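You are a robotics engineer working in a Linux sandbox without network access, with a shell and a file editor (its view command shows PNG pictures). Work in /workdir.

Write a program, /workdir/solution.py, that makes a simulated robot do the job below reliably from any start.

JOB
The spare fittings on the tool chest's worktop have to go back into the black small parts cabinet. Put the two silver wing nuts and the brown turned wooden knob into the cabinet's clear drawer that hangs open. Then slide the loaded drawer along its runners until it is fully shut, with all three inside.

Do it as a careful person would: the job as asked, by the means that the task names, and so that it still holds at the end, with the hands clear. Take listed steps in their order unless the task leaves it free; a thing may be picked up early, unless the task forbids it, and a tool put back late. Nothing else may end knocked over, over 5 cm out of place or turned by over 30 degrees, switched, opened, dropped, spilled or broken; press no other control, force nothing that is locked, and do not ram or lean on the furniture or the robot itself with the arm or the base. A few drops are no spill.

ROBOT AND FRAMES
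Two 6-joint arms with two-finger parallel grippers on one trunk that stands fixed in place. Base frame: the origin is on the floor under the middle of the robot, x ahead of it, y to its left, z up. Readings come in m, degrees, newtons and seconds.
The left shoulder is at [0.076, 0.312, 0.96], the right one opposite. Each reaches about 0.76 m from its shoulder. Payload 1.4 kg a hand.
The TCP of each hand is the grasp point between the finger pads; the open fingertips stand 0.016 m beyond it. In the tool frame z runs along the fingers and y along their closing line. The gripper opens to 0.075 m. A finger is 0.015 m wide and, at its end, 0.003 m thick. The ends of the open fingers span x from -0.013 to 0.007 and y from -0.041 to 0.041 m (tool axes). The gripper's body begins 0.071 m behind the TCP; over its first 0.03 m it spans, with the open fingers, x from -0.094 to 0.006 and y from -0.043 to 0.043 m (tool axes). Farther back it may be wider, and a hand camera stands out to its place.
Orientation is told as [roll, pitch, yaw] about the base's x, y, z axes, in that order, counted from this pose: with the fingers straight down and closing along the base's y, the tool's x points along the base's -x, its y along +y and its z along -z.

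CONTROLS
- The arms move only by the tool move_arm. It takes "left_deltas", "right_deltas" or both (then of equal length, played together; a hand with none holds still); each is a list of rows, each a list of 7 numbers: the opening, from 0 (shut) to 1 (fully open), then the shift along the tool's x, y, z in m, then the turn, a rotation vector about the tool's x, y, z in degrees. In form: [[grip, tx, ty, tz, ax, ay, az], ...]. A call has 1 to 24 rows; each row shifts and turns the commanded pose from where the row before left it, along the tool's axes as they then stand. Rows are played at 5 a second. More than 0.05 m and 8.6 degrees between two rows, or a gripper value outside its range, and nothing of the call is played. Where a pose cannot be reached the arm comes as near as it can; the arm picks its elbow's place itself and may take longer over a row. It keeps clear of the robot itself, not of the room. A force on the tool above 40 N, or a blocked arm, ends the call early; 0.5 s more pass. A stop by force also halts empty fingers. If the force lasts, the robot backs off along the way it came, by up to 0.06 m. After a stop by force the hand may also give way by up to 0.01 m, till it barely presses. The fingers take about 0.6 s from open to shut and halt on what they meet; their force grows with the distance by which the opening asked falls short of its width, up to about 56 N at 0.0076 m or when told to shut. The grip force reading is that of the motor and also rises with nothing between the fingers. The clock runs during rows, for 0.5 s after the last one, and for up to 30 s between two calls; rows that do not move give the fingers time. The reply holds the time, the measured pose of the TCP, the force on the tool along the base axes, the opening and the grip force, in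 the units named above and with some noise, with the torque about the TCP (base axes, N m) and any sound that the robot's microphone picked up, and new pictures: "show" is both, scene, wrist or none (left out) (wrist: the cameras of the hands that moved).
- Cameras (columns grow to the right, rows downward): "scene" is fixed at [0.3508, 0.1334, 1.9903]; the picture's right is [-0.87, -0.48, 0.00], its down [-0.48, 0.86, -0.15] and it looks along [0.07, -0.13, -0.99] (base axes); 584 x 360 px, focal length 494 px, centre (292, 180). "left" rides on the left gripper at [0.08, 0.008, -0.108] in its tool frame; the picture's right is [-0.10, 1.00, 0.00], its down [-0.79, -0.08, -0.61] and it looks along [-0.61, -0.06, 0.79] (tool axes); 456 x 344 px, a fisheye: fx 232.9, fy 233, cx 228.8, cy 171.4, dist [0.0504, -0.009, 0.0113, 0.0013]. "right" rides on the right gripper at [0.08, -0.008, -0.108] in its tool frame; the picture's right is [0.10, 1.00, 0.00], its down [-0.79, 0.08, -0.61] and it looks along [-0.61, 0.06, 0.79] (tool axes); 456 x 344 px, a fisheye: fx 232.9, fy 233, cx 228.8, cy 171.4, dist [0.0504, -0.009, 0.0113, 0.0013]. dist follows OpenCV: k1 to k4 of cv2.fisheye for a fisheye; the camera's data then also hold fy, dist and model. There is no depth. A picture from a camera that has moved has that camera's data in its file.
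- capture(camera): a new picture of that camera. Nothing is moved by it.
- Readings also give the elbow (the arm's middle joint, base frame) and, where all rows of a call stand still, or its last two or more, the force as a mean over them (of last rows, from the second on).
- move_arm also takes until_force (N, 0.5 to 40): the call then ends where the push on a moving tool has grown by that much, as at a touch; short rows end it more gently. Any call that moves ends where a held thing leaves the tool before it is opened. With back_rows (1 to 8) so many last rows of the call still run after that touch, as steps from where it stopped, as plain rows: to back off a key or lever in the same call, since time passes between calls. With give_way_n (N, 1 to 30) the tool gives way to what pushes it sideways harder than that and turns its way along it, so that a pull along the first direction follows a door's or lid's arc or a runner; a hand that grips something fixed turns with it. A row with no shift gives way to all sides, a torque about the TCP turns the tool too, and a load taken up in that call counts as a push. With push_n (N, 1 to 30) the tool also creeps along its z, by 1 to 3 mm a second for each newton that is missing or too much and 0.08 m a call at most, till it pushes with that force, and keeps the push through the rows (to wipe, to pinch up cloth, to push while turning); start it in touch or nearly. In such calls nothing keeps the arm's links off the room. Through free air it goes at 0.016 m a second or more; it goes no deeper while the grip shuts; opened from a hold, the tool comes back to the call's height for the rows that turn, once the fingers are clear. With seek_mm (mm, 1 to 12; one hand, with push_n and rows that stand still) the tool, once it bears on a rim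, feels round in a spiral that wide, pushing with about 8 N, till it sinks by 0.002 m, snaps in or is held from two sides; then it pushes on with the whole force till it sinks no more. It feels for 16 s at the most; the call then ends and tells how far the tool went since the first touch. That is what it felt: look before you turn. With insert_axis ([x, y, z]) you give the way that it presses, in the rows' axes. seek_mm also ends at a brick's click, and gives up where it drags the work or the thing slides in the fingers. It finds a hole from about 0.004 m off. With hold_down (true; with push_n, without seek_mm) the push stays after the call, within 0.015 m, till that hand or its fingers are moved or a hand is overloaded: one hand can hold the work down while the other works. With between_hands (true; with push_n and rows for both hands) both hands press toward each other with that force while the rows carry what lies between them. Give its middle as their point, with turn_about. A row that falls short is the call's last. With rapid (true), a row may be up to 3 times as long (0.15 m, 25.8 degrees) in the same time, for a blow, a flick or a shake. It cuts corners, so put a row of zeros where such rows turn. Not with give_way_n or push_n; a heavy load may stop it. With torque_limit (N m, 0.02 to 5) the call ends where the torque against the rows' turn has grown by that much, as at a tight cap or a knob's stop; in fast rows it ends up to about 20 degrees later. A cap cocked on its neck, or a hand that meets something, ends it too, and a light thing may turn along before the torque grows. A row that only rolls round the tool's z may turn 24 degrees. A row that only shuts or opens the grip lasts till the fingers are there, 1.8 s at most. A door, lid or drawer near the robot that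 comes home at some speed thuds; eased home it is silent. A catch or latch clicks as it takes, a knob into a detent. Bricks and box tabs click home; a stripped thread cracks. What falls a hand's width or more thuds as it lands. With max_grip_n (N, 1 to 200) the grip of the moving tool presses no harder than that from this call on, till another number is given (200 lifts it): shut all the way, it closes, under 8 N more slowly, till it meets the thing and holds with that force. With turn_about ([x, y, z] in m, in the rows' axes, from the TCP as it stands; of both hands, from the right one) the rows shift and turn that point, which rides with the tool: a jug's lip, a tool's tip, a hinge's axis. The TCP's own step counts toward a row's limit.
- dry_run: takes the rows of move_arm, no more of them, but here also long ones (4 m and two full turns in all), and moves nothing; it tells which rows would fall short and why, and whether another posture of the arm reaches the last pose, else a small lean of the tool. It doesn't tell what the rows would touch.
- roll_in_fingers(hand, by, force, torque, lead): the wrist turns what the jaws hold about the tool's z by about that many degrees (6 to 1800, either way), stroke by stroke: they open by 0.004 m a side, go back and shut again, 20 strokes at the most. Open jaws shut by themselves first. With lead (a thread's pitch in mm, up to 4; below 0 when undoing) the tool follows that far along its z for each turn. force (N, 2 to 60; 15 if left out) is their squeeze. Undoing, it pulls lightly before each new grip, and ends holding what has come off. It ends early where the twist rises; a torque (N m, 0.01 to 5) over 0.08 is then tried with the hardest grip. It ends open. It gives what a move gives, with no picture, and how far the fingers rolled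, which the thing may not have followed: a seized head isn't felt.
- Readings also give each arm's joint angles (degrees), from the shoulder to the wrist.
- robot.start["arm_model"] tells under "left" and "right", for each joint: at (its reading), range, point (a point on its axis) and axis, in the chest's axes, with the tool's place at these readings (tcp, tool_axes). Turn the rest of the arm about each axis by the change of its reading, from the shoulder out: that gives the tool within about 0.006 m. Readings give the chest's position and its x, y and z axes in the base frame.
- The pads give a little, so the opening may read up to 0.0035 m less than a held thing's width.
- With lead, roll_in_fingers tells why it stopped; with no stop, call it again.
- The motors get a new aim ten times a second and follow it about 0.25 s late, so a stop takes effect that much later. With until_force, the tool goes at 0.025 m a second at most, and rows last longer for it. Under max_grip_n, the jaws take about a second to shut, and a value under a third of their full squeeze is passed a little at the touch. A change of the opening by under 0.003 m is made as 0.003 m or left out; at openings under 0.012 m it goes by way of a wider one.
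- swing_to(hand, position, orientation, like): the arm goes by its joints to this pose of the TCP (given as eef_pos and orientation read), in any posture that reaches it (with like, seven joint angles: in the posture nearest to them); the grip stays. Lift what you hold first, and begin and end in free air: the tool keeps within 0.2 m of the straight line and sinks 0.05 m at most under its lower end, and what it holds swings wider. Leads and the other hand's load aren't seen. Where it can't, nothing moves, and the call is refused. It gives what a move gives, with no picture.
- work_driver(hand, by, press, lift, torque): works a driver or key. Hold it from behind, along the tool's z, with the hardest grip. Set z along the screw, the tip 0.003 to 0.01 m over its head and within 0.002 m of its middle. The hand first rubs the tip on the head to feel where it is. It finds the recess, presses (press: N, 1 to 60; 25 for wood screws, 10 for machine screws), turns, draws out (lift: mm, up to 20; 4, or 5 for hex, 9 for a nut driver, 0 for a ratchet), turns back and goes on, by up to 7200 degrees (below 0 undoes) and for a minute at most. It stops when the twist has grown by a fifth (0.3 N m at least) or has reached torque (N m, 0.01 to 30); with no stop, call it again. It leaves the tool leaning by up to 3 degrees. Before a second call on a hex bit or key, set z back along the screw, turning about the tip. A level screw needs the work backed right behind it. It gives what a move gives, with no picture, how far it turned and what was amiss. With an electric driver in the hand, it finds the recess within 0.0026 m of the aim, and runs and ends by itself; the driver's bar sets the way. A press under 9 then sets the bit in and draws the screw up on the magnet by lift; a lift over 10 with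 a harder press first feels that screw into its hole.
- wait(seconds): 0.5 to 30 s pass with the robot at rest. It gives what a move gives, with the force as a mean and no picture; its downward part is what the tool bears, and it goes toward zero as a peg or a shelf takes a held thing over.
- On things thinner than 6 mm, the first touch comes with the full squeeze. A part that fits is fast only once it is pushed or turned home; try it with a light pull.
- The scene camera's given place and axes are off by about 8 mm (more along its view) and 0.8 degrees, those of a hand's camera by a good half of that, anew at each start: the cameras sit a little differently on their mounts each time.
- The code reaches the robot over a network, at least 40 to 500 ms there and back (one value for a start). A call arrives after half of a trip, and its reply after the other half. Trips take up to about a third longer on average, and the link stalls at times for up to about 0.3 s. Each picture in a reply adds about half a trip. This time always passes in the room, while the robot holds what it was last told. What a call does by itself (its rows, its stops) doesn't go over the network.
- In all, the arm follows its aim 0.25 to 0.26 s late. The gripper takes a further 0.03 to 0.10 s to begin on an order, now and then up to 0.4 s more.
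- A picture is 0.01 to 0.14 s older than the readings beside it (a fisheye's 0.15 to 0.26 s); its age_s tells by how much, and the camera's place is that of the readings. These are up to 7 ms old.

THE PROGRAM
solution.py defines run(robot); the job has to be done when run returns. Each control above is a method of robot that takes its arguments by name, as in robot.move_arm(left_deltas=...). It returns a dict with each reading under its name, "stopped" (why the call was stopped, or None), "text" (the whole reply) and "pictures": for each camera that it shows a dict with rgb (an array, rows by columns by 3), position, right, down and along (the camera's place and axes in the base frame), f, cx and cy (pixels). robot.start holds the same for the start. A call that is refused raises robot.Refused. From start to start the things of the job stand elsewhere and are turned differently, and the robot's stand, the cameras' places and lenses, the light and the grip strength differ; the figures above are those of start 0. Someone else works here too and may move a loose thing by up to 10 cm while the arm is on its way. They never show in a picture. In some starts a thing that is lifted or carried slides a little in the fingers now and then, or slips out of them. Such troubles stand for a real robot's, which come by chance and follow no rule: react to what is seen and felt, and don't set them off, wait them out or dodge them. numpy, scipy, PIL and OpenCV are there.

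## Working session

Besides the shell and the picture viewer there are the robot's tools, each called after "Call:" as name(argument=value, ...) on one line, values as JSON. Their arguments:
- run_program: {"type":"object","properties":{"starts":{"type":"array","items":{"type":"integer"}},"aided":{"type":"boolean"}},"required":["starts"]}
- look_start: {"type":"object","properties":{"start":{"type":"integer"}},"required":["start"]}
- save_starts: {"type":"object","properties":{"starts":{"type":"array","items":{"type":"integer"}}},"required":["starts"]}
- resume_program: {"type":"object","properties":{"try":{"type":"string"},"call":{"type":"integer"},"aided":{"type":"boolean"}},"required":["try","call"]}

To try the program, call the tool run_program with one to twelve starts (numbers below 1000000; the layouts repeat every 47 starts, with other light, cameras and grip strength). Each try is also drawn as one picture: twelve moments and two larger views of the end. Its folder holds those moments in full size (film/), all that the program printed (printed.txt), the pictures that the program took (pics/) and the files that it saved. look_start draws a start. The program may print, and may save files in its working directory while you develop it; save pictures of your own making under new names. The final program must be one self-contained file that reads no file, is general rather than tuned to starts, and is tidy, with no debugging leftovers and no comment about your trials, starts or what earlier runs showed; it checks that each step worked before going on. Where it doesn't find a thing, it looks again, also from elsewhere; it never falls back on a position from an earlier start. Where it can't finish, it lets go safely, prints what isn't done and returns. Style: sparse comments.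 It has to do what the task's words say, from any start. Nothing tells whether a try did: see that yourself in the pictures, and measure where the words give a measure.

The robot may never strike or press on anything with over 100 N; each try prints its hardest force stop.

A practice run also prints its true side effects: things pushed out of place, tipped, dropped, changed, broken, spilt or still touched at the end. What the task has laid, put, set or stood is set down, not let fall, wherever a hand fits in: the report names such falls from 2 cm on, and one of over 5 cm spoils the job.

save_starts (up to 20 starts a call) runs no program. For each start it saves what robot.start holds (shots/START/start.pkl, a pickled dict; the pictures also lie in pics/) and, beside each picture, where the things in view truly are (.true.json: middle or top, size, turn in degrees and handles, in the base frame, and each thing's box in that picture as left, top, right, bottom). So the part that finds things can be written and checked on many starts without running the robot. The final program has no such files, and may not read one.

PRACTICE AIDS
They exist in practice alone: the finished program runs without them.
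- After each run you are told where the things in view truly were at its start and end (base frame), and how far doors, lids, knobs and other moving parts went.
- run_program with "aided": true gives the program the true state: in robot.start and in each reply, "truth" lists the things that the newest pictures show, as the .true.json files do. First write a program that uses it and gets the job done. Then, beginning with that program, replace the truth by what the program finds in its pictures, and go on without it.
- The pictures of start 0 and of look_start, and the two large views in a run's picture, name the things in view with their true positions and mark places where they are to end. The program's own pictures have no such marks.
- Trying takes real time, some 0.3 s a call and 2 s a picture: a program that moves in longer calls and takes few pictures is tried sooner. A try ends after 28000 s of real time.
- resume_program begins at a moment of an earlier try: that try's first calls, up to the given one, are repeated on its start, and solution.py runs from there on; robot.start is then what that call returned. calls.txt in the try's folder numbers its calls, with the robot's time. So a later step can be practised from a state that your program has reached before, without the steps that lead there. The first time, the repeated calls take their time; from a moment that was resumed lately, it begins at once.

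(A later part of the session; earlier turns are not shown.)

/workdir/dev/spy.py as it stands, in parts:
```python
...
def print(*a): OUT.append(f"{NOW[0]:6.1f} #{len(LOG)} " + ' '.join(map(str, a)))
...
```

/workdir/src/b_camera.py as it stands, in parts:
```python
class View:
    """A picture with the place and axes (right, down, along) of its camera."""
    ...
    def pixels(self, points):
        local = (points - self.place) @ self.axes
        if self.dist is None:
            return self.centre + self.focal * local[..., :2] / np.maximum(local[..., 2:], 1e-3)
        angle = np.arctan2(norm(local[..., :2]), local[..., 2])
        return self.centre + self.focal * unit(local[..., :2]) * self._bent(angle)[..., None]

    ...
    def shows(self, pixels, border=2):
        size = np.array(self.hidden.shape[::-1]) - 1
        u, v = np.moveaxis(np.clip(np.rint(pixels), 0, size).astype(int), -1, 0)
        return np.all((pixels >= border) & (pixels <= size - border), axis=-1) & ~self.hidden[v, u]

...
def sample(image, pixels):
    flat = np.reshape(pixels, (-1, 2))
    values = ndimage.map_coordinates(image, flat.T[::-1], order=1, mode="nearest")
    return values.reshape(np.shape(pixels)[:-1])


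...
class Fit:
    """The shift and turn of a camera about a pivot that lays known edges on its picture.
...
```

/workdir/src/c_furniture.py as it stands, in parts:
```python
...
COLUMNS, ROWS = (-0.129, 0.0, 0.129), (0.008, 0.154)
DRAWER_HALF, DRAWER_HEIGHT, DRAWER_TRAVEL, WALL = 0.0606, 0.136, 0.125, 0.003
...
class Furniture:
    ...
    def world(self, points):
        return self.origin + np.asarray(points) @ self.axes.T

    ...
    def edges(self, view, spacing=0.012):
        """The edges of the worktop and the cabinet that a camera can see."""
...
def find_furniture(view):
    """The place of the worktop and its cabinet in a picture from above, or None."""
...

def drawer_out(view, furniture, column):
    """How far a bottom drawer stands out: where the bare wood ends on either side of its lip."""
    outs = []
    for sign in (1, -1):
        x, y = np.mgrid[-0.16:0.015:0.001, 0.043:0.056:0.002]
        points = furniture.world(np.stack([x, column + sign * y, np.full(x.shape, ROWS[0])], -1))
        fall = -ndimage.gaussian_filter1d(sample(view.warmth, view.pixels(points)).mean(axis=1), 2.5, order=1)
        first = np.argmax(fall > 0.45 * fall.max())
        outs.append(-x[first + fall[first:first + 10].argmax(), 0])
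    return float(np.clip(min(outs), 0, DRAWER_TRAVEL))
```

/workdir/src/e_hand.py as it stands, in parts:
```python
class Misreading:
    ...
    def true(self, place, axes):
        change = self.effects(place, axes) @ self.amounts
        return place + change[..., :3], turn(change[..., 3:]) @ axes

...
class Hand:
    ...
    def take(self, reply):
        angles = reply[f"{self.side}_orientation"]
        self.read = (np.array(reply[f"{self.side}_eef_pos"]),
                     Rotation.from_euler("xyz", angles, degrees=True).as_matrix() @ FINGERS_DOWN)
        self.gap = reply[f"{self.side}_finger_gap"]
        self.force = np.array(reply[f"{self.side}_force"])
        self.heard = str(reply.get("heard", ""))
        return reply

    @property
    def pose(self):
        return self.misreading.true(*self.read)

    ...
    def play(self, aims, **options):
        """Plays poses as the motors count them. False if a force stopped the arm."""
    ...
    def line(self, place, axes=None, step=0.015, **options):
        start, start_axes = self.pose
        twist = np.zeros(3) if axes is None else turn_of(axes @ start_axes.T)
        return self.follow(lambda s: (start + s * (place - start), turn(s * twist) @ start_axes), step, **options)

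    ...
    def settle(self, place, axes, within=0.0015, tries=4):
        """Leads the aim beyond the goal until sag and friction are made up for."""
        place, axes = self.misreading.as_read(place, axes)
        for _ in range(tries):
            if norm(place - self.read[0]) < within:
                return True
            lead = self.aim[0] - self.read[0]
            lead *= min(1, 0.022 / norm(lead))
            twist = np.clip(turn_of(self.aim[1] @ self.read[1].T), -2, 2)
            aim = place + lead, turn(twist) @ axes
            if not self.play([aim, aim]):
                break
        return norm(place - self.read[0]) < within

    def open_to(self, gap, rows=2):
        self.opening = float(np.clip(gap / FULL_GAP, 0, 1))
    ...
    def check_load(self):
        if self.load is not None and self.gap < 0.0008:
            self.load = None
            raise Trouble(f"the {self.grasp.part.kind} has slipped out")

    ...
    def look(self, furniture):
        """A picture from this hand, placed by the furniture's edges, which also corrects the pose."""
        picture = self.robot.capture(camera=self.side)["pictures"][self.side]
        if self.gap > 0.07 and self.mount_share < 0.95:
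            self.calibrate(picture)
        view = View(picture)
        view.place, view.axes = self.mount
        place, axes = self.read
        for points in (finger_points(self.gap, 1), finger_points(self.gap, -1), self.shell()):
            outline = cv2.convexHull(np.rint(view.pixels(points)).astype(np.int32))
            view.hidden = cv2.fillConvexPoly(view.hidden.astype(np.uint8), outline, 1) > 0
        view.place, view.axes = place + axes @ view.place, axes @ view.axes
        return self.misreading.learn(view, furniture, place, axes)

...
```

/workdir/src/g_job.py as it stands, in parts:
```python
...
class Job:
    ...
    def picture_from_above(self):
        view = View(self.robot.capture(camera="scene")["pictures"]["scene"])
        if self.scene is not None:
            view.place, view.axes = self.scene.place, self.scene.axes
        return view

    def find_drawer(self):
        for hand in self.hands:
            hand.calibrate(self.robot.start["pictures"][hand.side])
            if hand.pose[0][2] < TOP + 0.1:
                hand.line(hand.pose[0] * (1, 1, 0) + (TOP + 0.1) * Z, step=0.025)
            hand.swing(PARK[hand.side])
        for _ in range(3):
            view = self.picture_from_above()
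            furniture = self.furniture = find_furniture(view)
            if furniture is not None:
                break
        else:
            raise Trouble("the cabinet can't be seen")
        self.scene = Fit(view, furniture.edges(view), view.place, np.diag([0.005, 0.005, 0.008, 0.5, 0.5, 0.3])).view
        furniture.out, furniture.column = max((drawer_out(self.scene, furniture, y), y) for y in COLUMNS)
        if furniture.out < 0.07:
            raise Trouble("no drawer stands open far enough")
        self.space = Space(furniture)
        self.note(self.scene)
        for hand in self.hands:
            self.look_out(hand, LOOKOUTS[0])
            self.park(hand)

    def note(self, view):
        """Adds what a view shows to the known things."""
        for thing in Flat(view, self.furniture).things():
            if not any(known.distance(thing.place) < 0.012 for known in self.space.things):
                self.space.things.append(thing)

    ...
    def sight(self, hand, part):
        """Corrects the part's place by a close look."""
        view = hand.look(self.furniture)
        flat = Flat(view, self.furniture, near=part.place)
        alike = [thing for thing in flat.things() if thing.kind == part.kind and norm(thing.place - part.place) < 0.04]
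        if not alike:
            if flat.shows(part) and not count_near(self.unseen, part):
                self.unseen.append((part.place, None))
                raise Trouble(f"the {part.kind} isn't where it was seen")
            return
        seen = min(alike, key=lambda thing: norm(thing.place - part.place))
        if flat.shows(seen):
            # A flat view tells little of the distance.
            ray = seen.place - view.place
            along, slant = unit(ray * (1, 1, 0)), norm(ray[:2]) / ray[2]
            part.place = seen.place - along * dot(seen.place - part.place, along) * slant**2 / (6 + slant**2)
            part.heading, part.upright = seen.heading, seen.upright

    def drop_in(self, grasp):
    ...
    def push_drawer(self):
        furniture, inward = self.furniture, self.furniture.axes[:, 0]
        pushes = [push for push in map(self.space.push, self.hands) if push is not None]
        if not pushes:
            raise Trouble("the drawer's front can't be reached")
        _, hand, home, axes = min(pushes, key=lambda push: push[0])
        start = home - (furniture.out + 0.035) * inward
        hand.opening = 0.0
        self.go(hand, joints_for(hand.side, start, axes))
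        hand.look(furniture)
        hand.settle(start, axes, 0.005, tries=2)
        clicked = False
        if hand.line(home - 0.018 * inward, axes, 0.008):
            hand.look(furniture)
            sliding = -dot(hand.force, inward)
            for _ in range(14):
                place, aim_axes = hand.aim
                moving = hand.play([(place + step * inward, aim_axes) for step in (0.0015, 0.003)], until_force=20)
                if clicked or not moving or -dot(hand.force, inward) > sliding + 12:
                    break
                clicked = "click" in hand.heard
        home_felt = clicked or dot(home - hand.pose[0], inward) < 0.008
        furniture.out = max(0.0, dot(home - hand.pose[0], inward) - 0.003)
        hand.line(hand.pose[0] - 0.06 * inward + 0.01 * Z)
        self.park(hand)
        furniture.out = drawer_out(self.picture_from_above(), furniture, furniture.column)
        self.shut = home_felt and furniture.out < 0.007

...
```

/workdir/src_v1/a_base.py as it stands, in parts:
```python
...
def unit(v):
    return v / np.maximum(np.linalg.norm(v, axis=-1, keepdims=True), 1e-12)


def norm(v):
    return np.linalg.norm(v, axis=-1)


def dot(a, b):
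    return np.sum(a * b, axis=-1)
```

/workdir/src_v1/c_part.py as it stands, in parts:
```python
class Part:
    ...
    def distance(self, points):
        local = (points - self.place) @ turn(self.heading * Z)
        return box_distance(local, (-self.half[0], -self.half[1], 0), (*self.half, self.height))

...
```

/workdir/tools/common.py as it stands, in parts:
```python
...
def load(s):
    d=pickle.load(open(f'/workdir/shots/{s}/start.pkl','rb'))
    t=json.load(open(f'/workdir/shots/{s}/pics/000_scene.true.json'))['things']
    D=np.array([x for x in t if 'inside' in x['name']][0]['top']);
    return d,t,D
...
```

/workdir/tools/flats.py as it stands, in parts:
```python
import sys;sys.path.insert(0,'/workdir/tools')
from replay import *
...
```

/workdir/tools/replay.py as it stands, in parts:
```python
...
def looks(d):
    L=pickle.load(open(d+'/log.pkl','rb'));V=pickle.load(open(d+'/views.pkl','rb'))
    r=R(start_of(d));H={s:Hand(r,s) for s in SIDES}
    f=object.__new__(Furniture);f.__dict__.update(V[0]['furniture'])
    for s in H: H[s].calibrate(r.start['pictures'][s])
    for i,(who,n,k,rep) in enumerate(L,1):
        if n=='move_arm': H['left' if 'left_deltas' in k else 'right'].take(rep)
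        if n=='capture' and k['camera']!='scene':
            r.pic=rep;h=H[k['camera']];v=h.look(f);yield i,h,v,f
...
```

View /workdir/v/a.png

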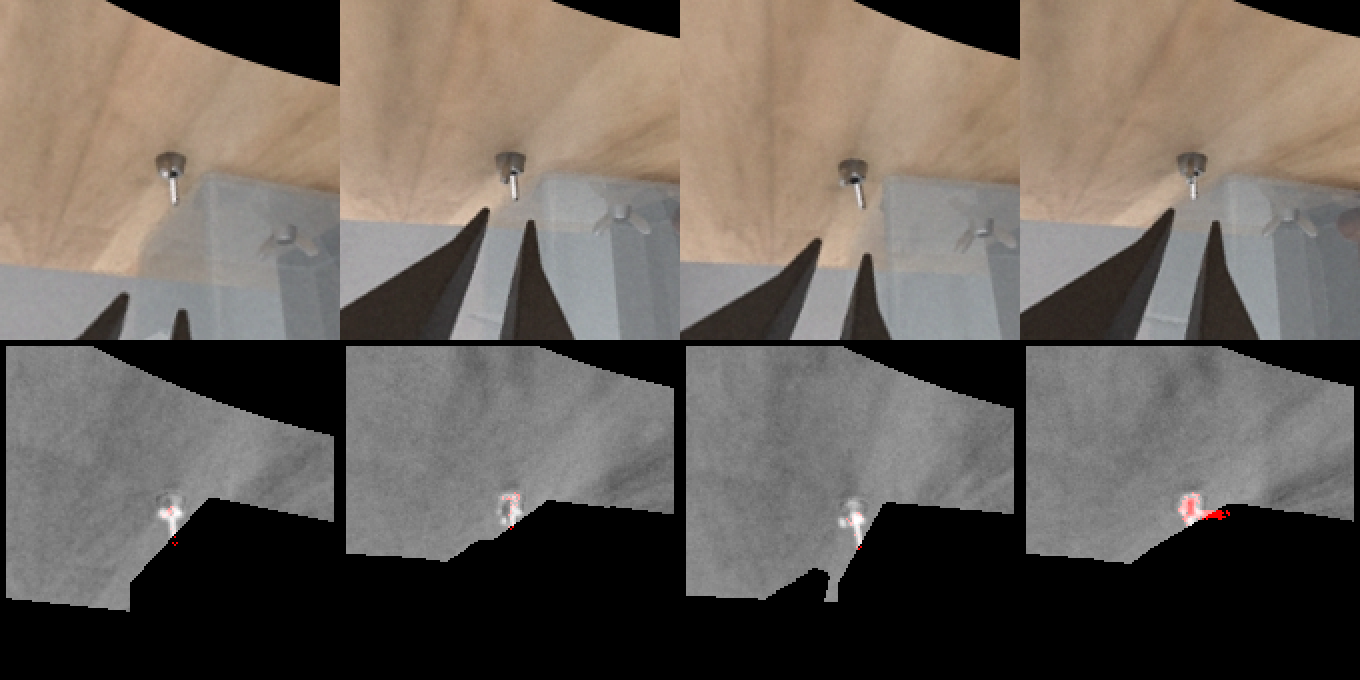

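```bash
cd /workdir; python3 - <<'EOF'
def sub(f,a,b):
    s=open(f).read(); assert s.count(a)==1,(f,a,s.count(a)); open(f,'w').write(s.replace(a,b))
s=open('src/c_furniture.py').read()
s=s[:s.index('def drawer_out')]+'''def drawer_out(view, furniture, column):
    """How far a bottom drawer stands out: where the bare wood ends in front of it."""
    x, y = np.mgrid[-0.16:0.015:0.001, -0.056:0.057:0.004]
    points = furniture.world(np.stack([x, column + y, np.full(x.shape, ROWS[0])], -1))
    warmth = sample(view.warmth, view.pixels(points))
    fall = -np.median(ndimage.gaussian_filter1d(warmth, 2.5, axis=0, order=1), axis=1)
    first = np.argmax(fall > 0.45 * fall.max())
    return float(np.clip(-x[first + fall[first:first + 10].argmax(), 0], 0, DRAWER_TRAVEL))


'''
open('src/c_furniture.py','w').write(s)
sub('src/g_job.py','''            # A flat view tells little of the distance.
            ray = seen.place - view.place
            along, slant = unit(ray * (1, 1, 0)), norm(ray[:2]) / ray[2]
            part.place = seen.place - along * dot(seen.place - part.place, along) * slant**2 / (6 + slant**2)
            part.heading, part.upright = seen.heading, seen.upright
''','''            # A flat or poor view tells little of the distance.
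            clear = seen.score > 0.8 and flat.shows(part)
            ray = seen.place - view.place
            along, slant = unit(ray * (1, 1, 0)), (norm(ray[:2]) / ray[2]) ** 2
            doubt = slant / (slant + (6 if clear else 0.4))
            part.place = seen.place - doubt * along * dot(seen.place - part.place, along)
            if clear:
                part.heading, part.upright = seen.heading, seen.upright
''')
sub('src/e_hand.py','''            if norm(place - self.read[0]) < within:
                return True
            lead = self.aim[0] - self.read[0]
''','''            lead = self.aim[0] - self.read[0]
            if norm(place - self.read[0]) < within or (lead[2] < -0.011 and self.force[2] > 4.5):
                break
''')
sub('src/e_hand.py','''                break
        return norm(place - self.read[0]) < within
''','''                break
''')
sub('src/e_hand.py','until sag and friction are made up for.','until sag and friction are made up for or the hand rests on something.')
sub('src/g_job.py','''        clicked = False
        if hand.line(home - 0.018 * inward, axes, 0.008):
            hand.look(furniture)
            sliding = -dot(hand.force, inward)
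            for _ in range(14):
                place, aim_axes = hand.aim
                moving = hand.play([(place + step * inward, aim_axes) for step in (0.0015, 0.003)], until_force=20)
                if clicked or not moving or -dot(hand.force, inward) > sliding + 12:
                    break
                clicked = "click" in hand.heard
        home_felt = clicked or dot(home - hand.pose[0], inward) < 0.008
        furniture.out = max(0.0, dot(home - hand.pose[0], inward) - 0.003)
''','''        stopped = not hand.line(home - 0.018 * inward, axes, 0.008)
        hand.look(furniture)
        sliding, clicked = -dot(hand.force, inward), False
        for _ in range(14):
            if stopped or clicked:
                break
            clicked = "click" in hand.heard
            place, axes = hand.aim
            moving = hand.play([(place + step * inward, axes) for step in (0.0015, 0.003)], until_force=20)
            stopped = not moving or -dot(hand.force, inward) > sliding + 12
        furniture.out = max(0.0, dot(home - hand.pose[0], inward) - 0.003)
''')
sub('src/g_job.py','self.shut = home_felt and furniture.out < 0.007','self.shut = (stopped or clicked) and furniture.out < (0.008 if clicked else 0.005)')
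EOF
cat > tools/t_out.py <<'EOF'
import sys,time,json;sys.path.insert(0,'/workdir/tools')
from replay import *
def setup(pic):
    view=View(pic);f=find_furniture(view)
    return Fit(view, f.edges(view), view.place, np.diag([0.005, 0.005, 0.008, 0.5, 0.5, 0.3])),f
if sys.argv[1]=='shots':
  for s in range(60):
    d=pickle.load(open(f'shots/{s}/start.pkl','rb'));t=time.time();fit,f=setup(d['pictures']['scene']);t=time.time()-t
    T=json.load(open(f'shots/{s}/pics/000_scene.true.json'))['things'];D=[x for x in T if 'inside' in x['name']][0]['top']
    print(s,np.round((f.world([-0.056,-0.129,0])-D)[:2]*1000),round(fit.share,2),[round(1000*drawer_out(fit.view,f,y)) for y in COLUMNS],end=' | ' if s%3<2 else '\n')
  print(t)
else:
  for d in sys.argv[1:]:
    L=pickle.load(open(d+'/log.pkl','rb'));P=[r['pictures']['scene'] for _,n,k,r in L if 'scene' in r['pictures']]
    fit,f=setup(P[0]);o=[]
    for p in P:
        v=View(p);v.place,v.axes=fit.view.place,fit.view.axes;o.append(round(1000*drawer_out(v,f,-0.129)))
    print(d,o)
EOF
export OMP_NUM_THREADS=1; python3 tools/t_out.py shots > v/o1.txt & python3 tools/t_out.py runs/011_* runs/010_*; wait; cat v/o1.txt
```

```text
runs/011_start11 [124, 125, 124, 124, 123, 2, 2, 2]
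runs/011_start29 [125, 125, 125, 125, 125, 125, 125, 125, 125, 125, 125, 125, 125, 125, 125]
runs/011_start35 [122, 122, 122, 121, 3]
runs/011_start42 [123, 123, 121, 122, 123, 2]
runs/011_start43 [123, 122, 121, 122, 1]
runs/011_start8 [125, 125, 124, 124, 1]
runs/010_start17 [125, 125, 125, 125, 5]
runs/010_start6 [121, 122, 122, 121, 121, 2]
0 [-1. -9.] 0.96 [125, 0, 0] | 1 [11. -4.] 0.95 [122, 0, 0] | 2 [-17.   4.] 0.95 [125, 2, 1]
3 [ 0. -6.] 0.95 [124, 1, 2] | 4 [-5.  1.] 0.93 [125, 0, 0] | 5 [-5. -7.] 0.97 [125, 0, 0]
6 [3. 4.] 0.97 [122, 1, 0] | 7 [-3.  0.] 0.95 [125, 0, 1] | 8 [-8. -4.] 0.94 [125, 1, 1]
9 [3. 4.] 0.91 [125, 0, 0] | 10 [-5.  1.] 0.97 [125, 2, 1] | 11 [7. 0.] 0.96 [124, 0, 0]
12 [0. 0.] 0.95 [125, 0, 0] | 13 [-5.  5.] 0.94 [124, 0, 0] | 14 [-5. -0.] 0.96 [122, 1, 1]
15 [-0. -4.] 0.95 [120, 1, 1] | 16 [ 4. -2.] 0.95 [124, 4, 4] | 17 [-10.  -4.] 0.9 [125, 5, 5]
18 [-9. 11.] 0.96 [125, 0, 0] | 19 [-1. -7.] 0.94 [125, 0, 0] | 20 [5. 7.] 0.96 [124, 2, 1]
21 [-1. -7.] 0.96 [125, 1, 1] | 22 [3. 8.] 0.93 [125, 0, 0] | 23 [-7.  5.] 0.96 [121, 0, 0]
24 [14. -4.] 0.95 [124, 0, 0] | 25 [12. -3.] 0.94 [124, 2, 2] | 26 [ -5. -11.] 0.94 [125, 0, 0]
27 [-2. -4.] 0.95 [125, 1, 2] | 28 [-3. -4.] 0.95 [122, 0, 0] | 29 [0. 6.] 0.96 [125, 1, 1]
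30 [-6.  2.] 0.95 [124, 0, 0] | 31 [9. 4.] 0.95 [125, 0, 0] | 32 [-2.  6.] 0.98 [123, 1, 1]
33 [ 1. -9.] 0.96 [123, 0, 0] | 34 [6. 3.] 0.93 [125, 0, 0] | 35 [-18.   4.] 0.94 [121, 1, 0]
36 [-4.  6.] 0.96 [125, 0, 1] | 37 [-1. 12.] 0.95 [121, 0, 0] | 38 [-2. -1.] 0.96 [121, 0, 0]
39 [ -1. -13.] 0.94 [122, 2, 2] | 40 [ 6. -2.] 0.95 [122, 0, 0] | 41 [ 0. -1.] 0.91 [121, 0, 0]
42 [ 1. -2.] 0.96 [123, 0, 0] | 43 [-3. -9.] 0.94 [123, 0, 0] | 44 [-2. -7.] 0.96 [124, 1, 1]
45 [-9.  4.] 0.94 [125, 0, 0] | 46 [-13.   2.] 0.97 [123, 1, 0] | 47 [ 5. 10.] 0.97 [124, 1, 1]
48 [-14.  -4.] 0.92 [125, 0, 0] | 49 [  8. -10.] 0.96 [124, 1, 0] | 50 [2. 5.] 0.92 [125, 0, 0]
51 [-22.   3.] 0.95 [123, 1, 0] | 52 [1. 1.] 0.95 [125, 0, 0] | 53 [-6. -5.] 0.96 [123, 0, 0]
54 [9. 4.] 0.97 [125, 0, 0] | 55 [ -3. -14.] 0.92 [121, 2, 1] | 56 [-3. -6.] 0.94 [122, 1, 0]
57 [-11.   6.] 0.94 [125, 0, 1] | 58 [-1.  3.] 0.95 [122, 1, 0] | 59 [-3.  6.] 0.94 [125, 0, 0]
3.4189507961273193
```

```bash
cd /workdir; python3 - <<'EOF'
def sub(f,a,b):
    s=open(f).read(); assert s.count(a)==1,(f,a,s.count(a)); open(f,'w').write(s.replace(a,b))
s=open('src/c_furniture.py').read()
s=s[:s.index('def drawer_out')]+'''def drawers_out(view, furniture):
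    """How far each bottom drawer stands out, by where the bare wood ends in front of it."""
    x, y = np.mgrid[-0.16:0.015:0.001, -0.056:0.057:0.004]
    outs = {}
    for column in COLUMNS:
        points = furniture.world(np.stack([x, column + y, np.full(x.shape, ROWS[0])], -1))
        warmth = sample(view.warmth, view.pixels(points))
        fall = -np.median(ndimage.gaussian_filter1d(warmth, 2.5, axis=0, order=1), axis=1)
        first = np.argmax(fall > 0.45 * fall.max())
        outs[column] = -x[first + fall[first:first + 10].argmax(), 0]
    outs = {column: out - min(outs.values()) for column, out in outs.items()}
    return {column: out if out < DRAWER_TRAVEL - 0.007 else DRAWER_TRAVEL for column, out in outs.items()}


'''
open('src/c_furniture.py','w').write(s)
sub('src/g_job.py','''        furniture.out, furniture.column = max((drawer_out(self.scene, furniture, y), y) for y in COLUMNS)
''','''        furniture.column, furniture.out = max(drawers_out(self.scene, furniture).items(), key=lambda item: item[1])
''')
sub('src/g_job.py','''        self.note(self.scene)
        out = drawer_out(self.scene, self.furniture, self.furniture.column)
        if abs(out - self.furniture.out) > 0.004:
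            self.furniture.out = out
''','''        self.furniture.out = drawers_out(self.scene, self.furniture)[self.furniture.column]
        self.note(self.scene)
''')
sub('src/g_job.py','drawer_out(self.picture_from_above(), furniture, furniture.column)','drawers_out(self.picture_from_above(), furniture)[furniture.column]')
sub('src/g_job.py','(0.008 if clicked else 0.005)','(0.007 if clicked else 0.004)')
sub('src/e_hand.py','''        if self.load is not None and self.gap < 0.0008:
''','''        if self.load is not None and (self.gap < 0.0008 or self.emptied):
''')
sub('src/e_hand.py','''        self.heard = str(reply.get("heard", ""))
''','''        self.heard = str(reply.get("heard", ""))
        self.emptied = "left the tool" in str(reply.get("stopped"))
''')
EOF
sh mk.sh; cat > tools/t_outs.py <<'EOF'
import sys,time,json;sys.path.insert(0,'/workdir/tools')
from replay import *
for d in sys.argv[1:]:
    L=pickle.load(open(d+'/log.pkl','rb'));P=[r['pictures']['scene'] for _,n,k,r in L if 'scene' in r['pictures']]
    view=View(P[0]);f=find_furniture(view);fit=Fit(view, f.edges(view), view.place, np.diag([0.005, 0.005, 0.008, 0.5, 0.5, 0.3]));o=[]
    for p in P:
        v=View(p);v.place,v.axes=fit.view.place,fit.view.axes;o.append([round(1000*x) for x in drawers_out(v,f).values()])
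    print(d,o[:3],o[-2:])
EOF
python3 tools/t_outs.py runs/011_* runs/010_*
```

```text
runs/011_start11 [[125, 0, 0], [125, 1, 0], [125, 1, 0]] [[2, 1, 0], [2, 0, 0]]
runs/011_start29 [[125, 0, 0], [125, 0, 0], [125, 0, 0]] [[125, 0, 0], [125, 0, 0]]
runs/011_start35 [[125, 1, 0], [125, 1, 0], [125, 0, 0]] [[125, 1, 0], [3, 1, 0]]
runs/011_start42 [[125, 2, 0], [125, 2, 0], [125, 2, 0]] [[125, 2, 0], [3, 2, 0]]
runs/011_start43 [[125, 1, 0], [125, 1, 0], [125, 0, 0]] [[125, 1, 0], [2, 1, 0]]
runs/011_start8 [[125, 0, 0], [125, 0, 1], [125, 0, 0]] [[125, 0, 1], [0, 0, 0]]
runs/010_start17 [[125, 1, 0], [125, 1, 0], [125, 0, 0]] [[125, 1, 0], [1, 1, 0]]
runs/010_start6 [[125, 1, 0], [125, 1, 0], [125, 1, 0]] [[125, 1, 0], [2, 1, 0]]
```

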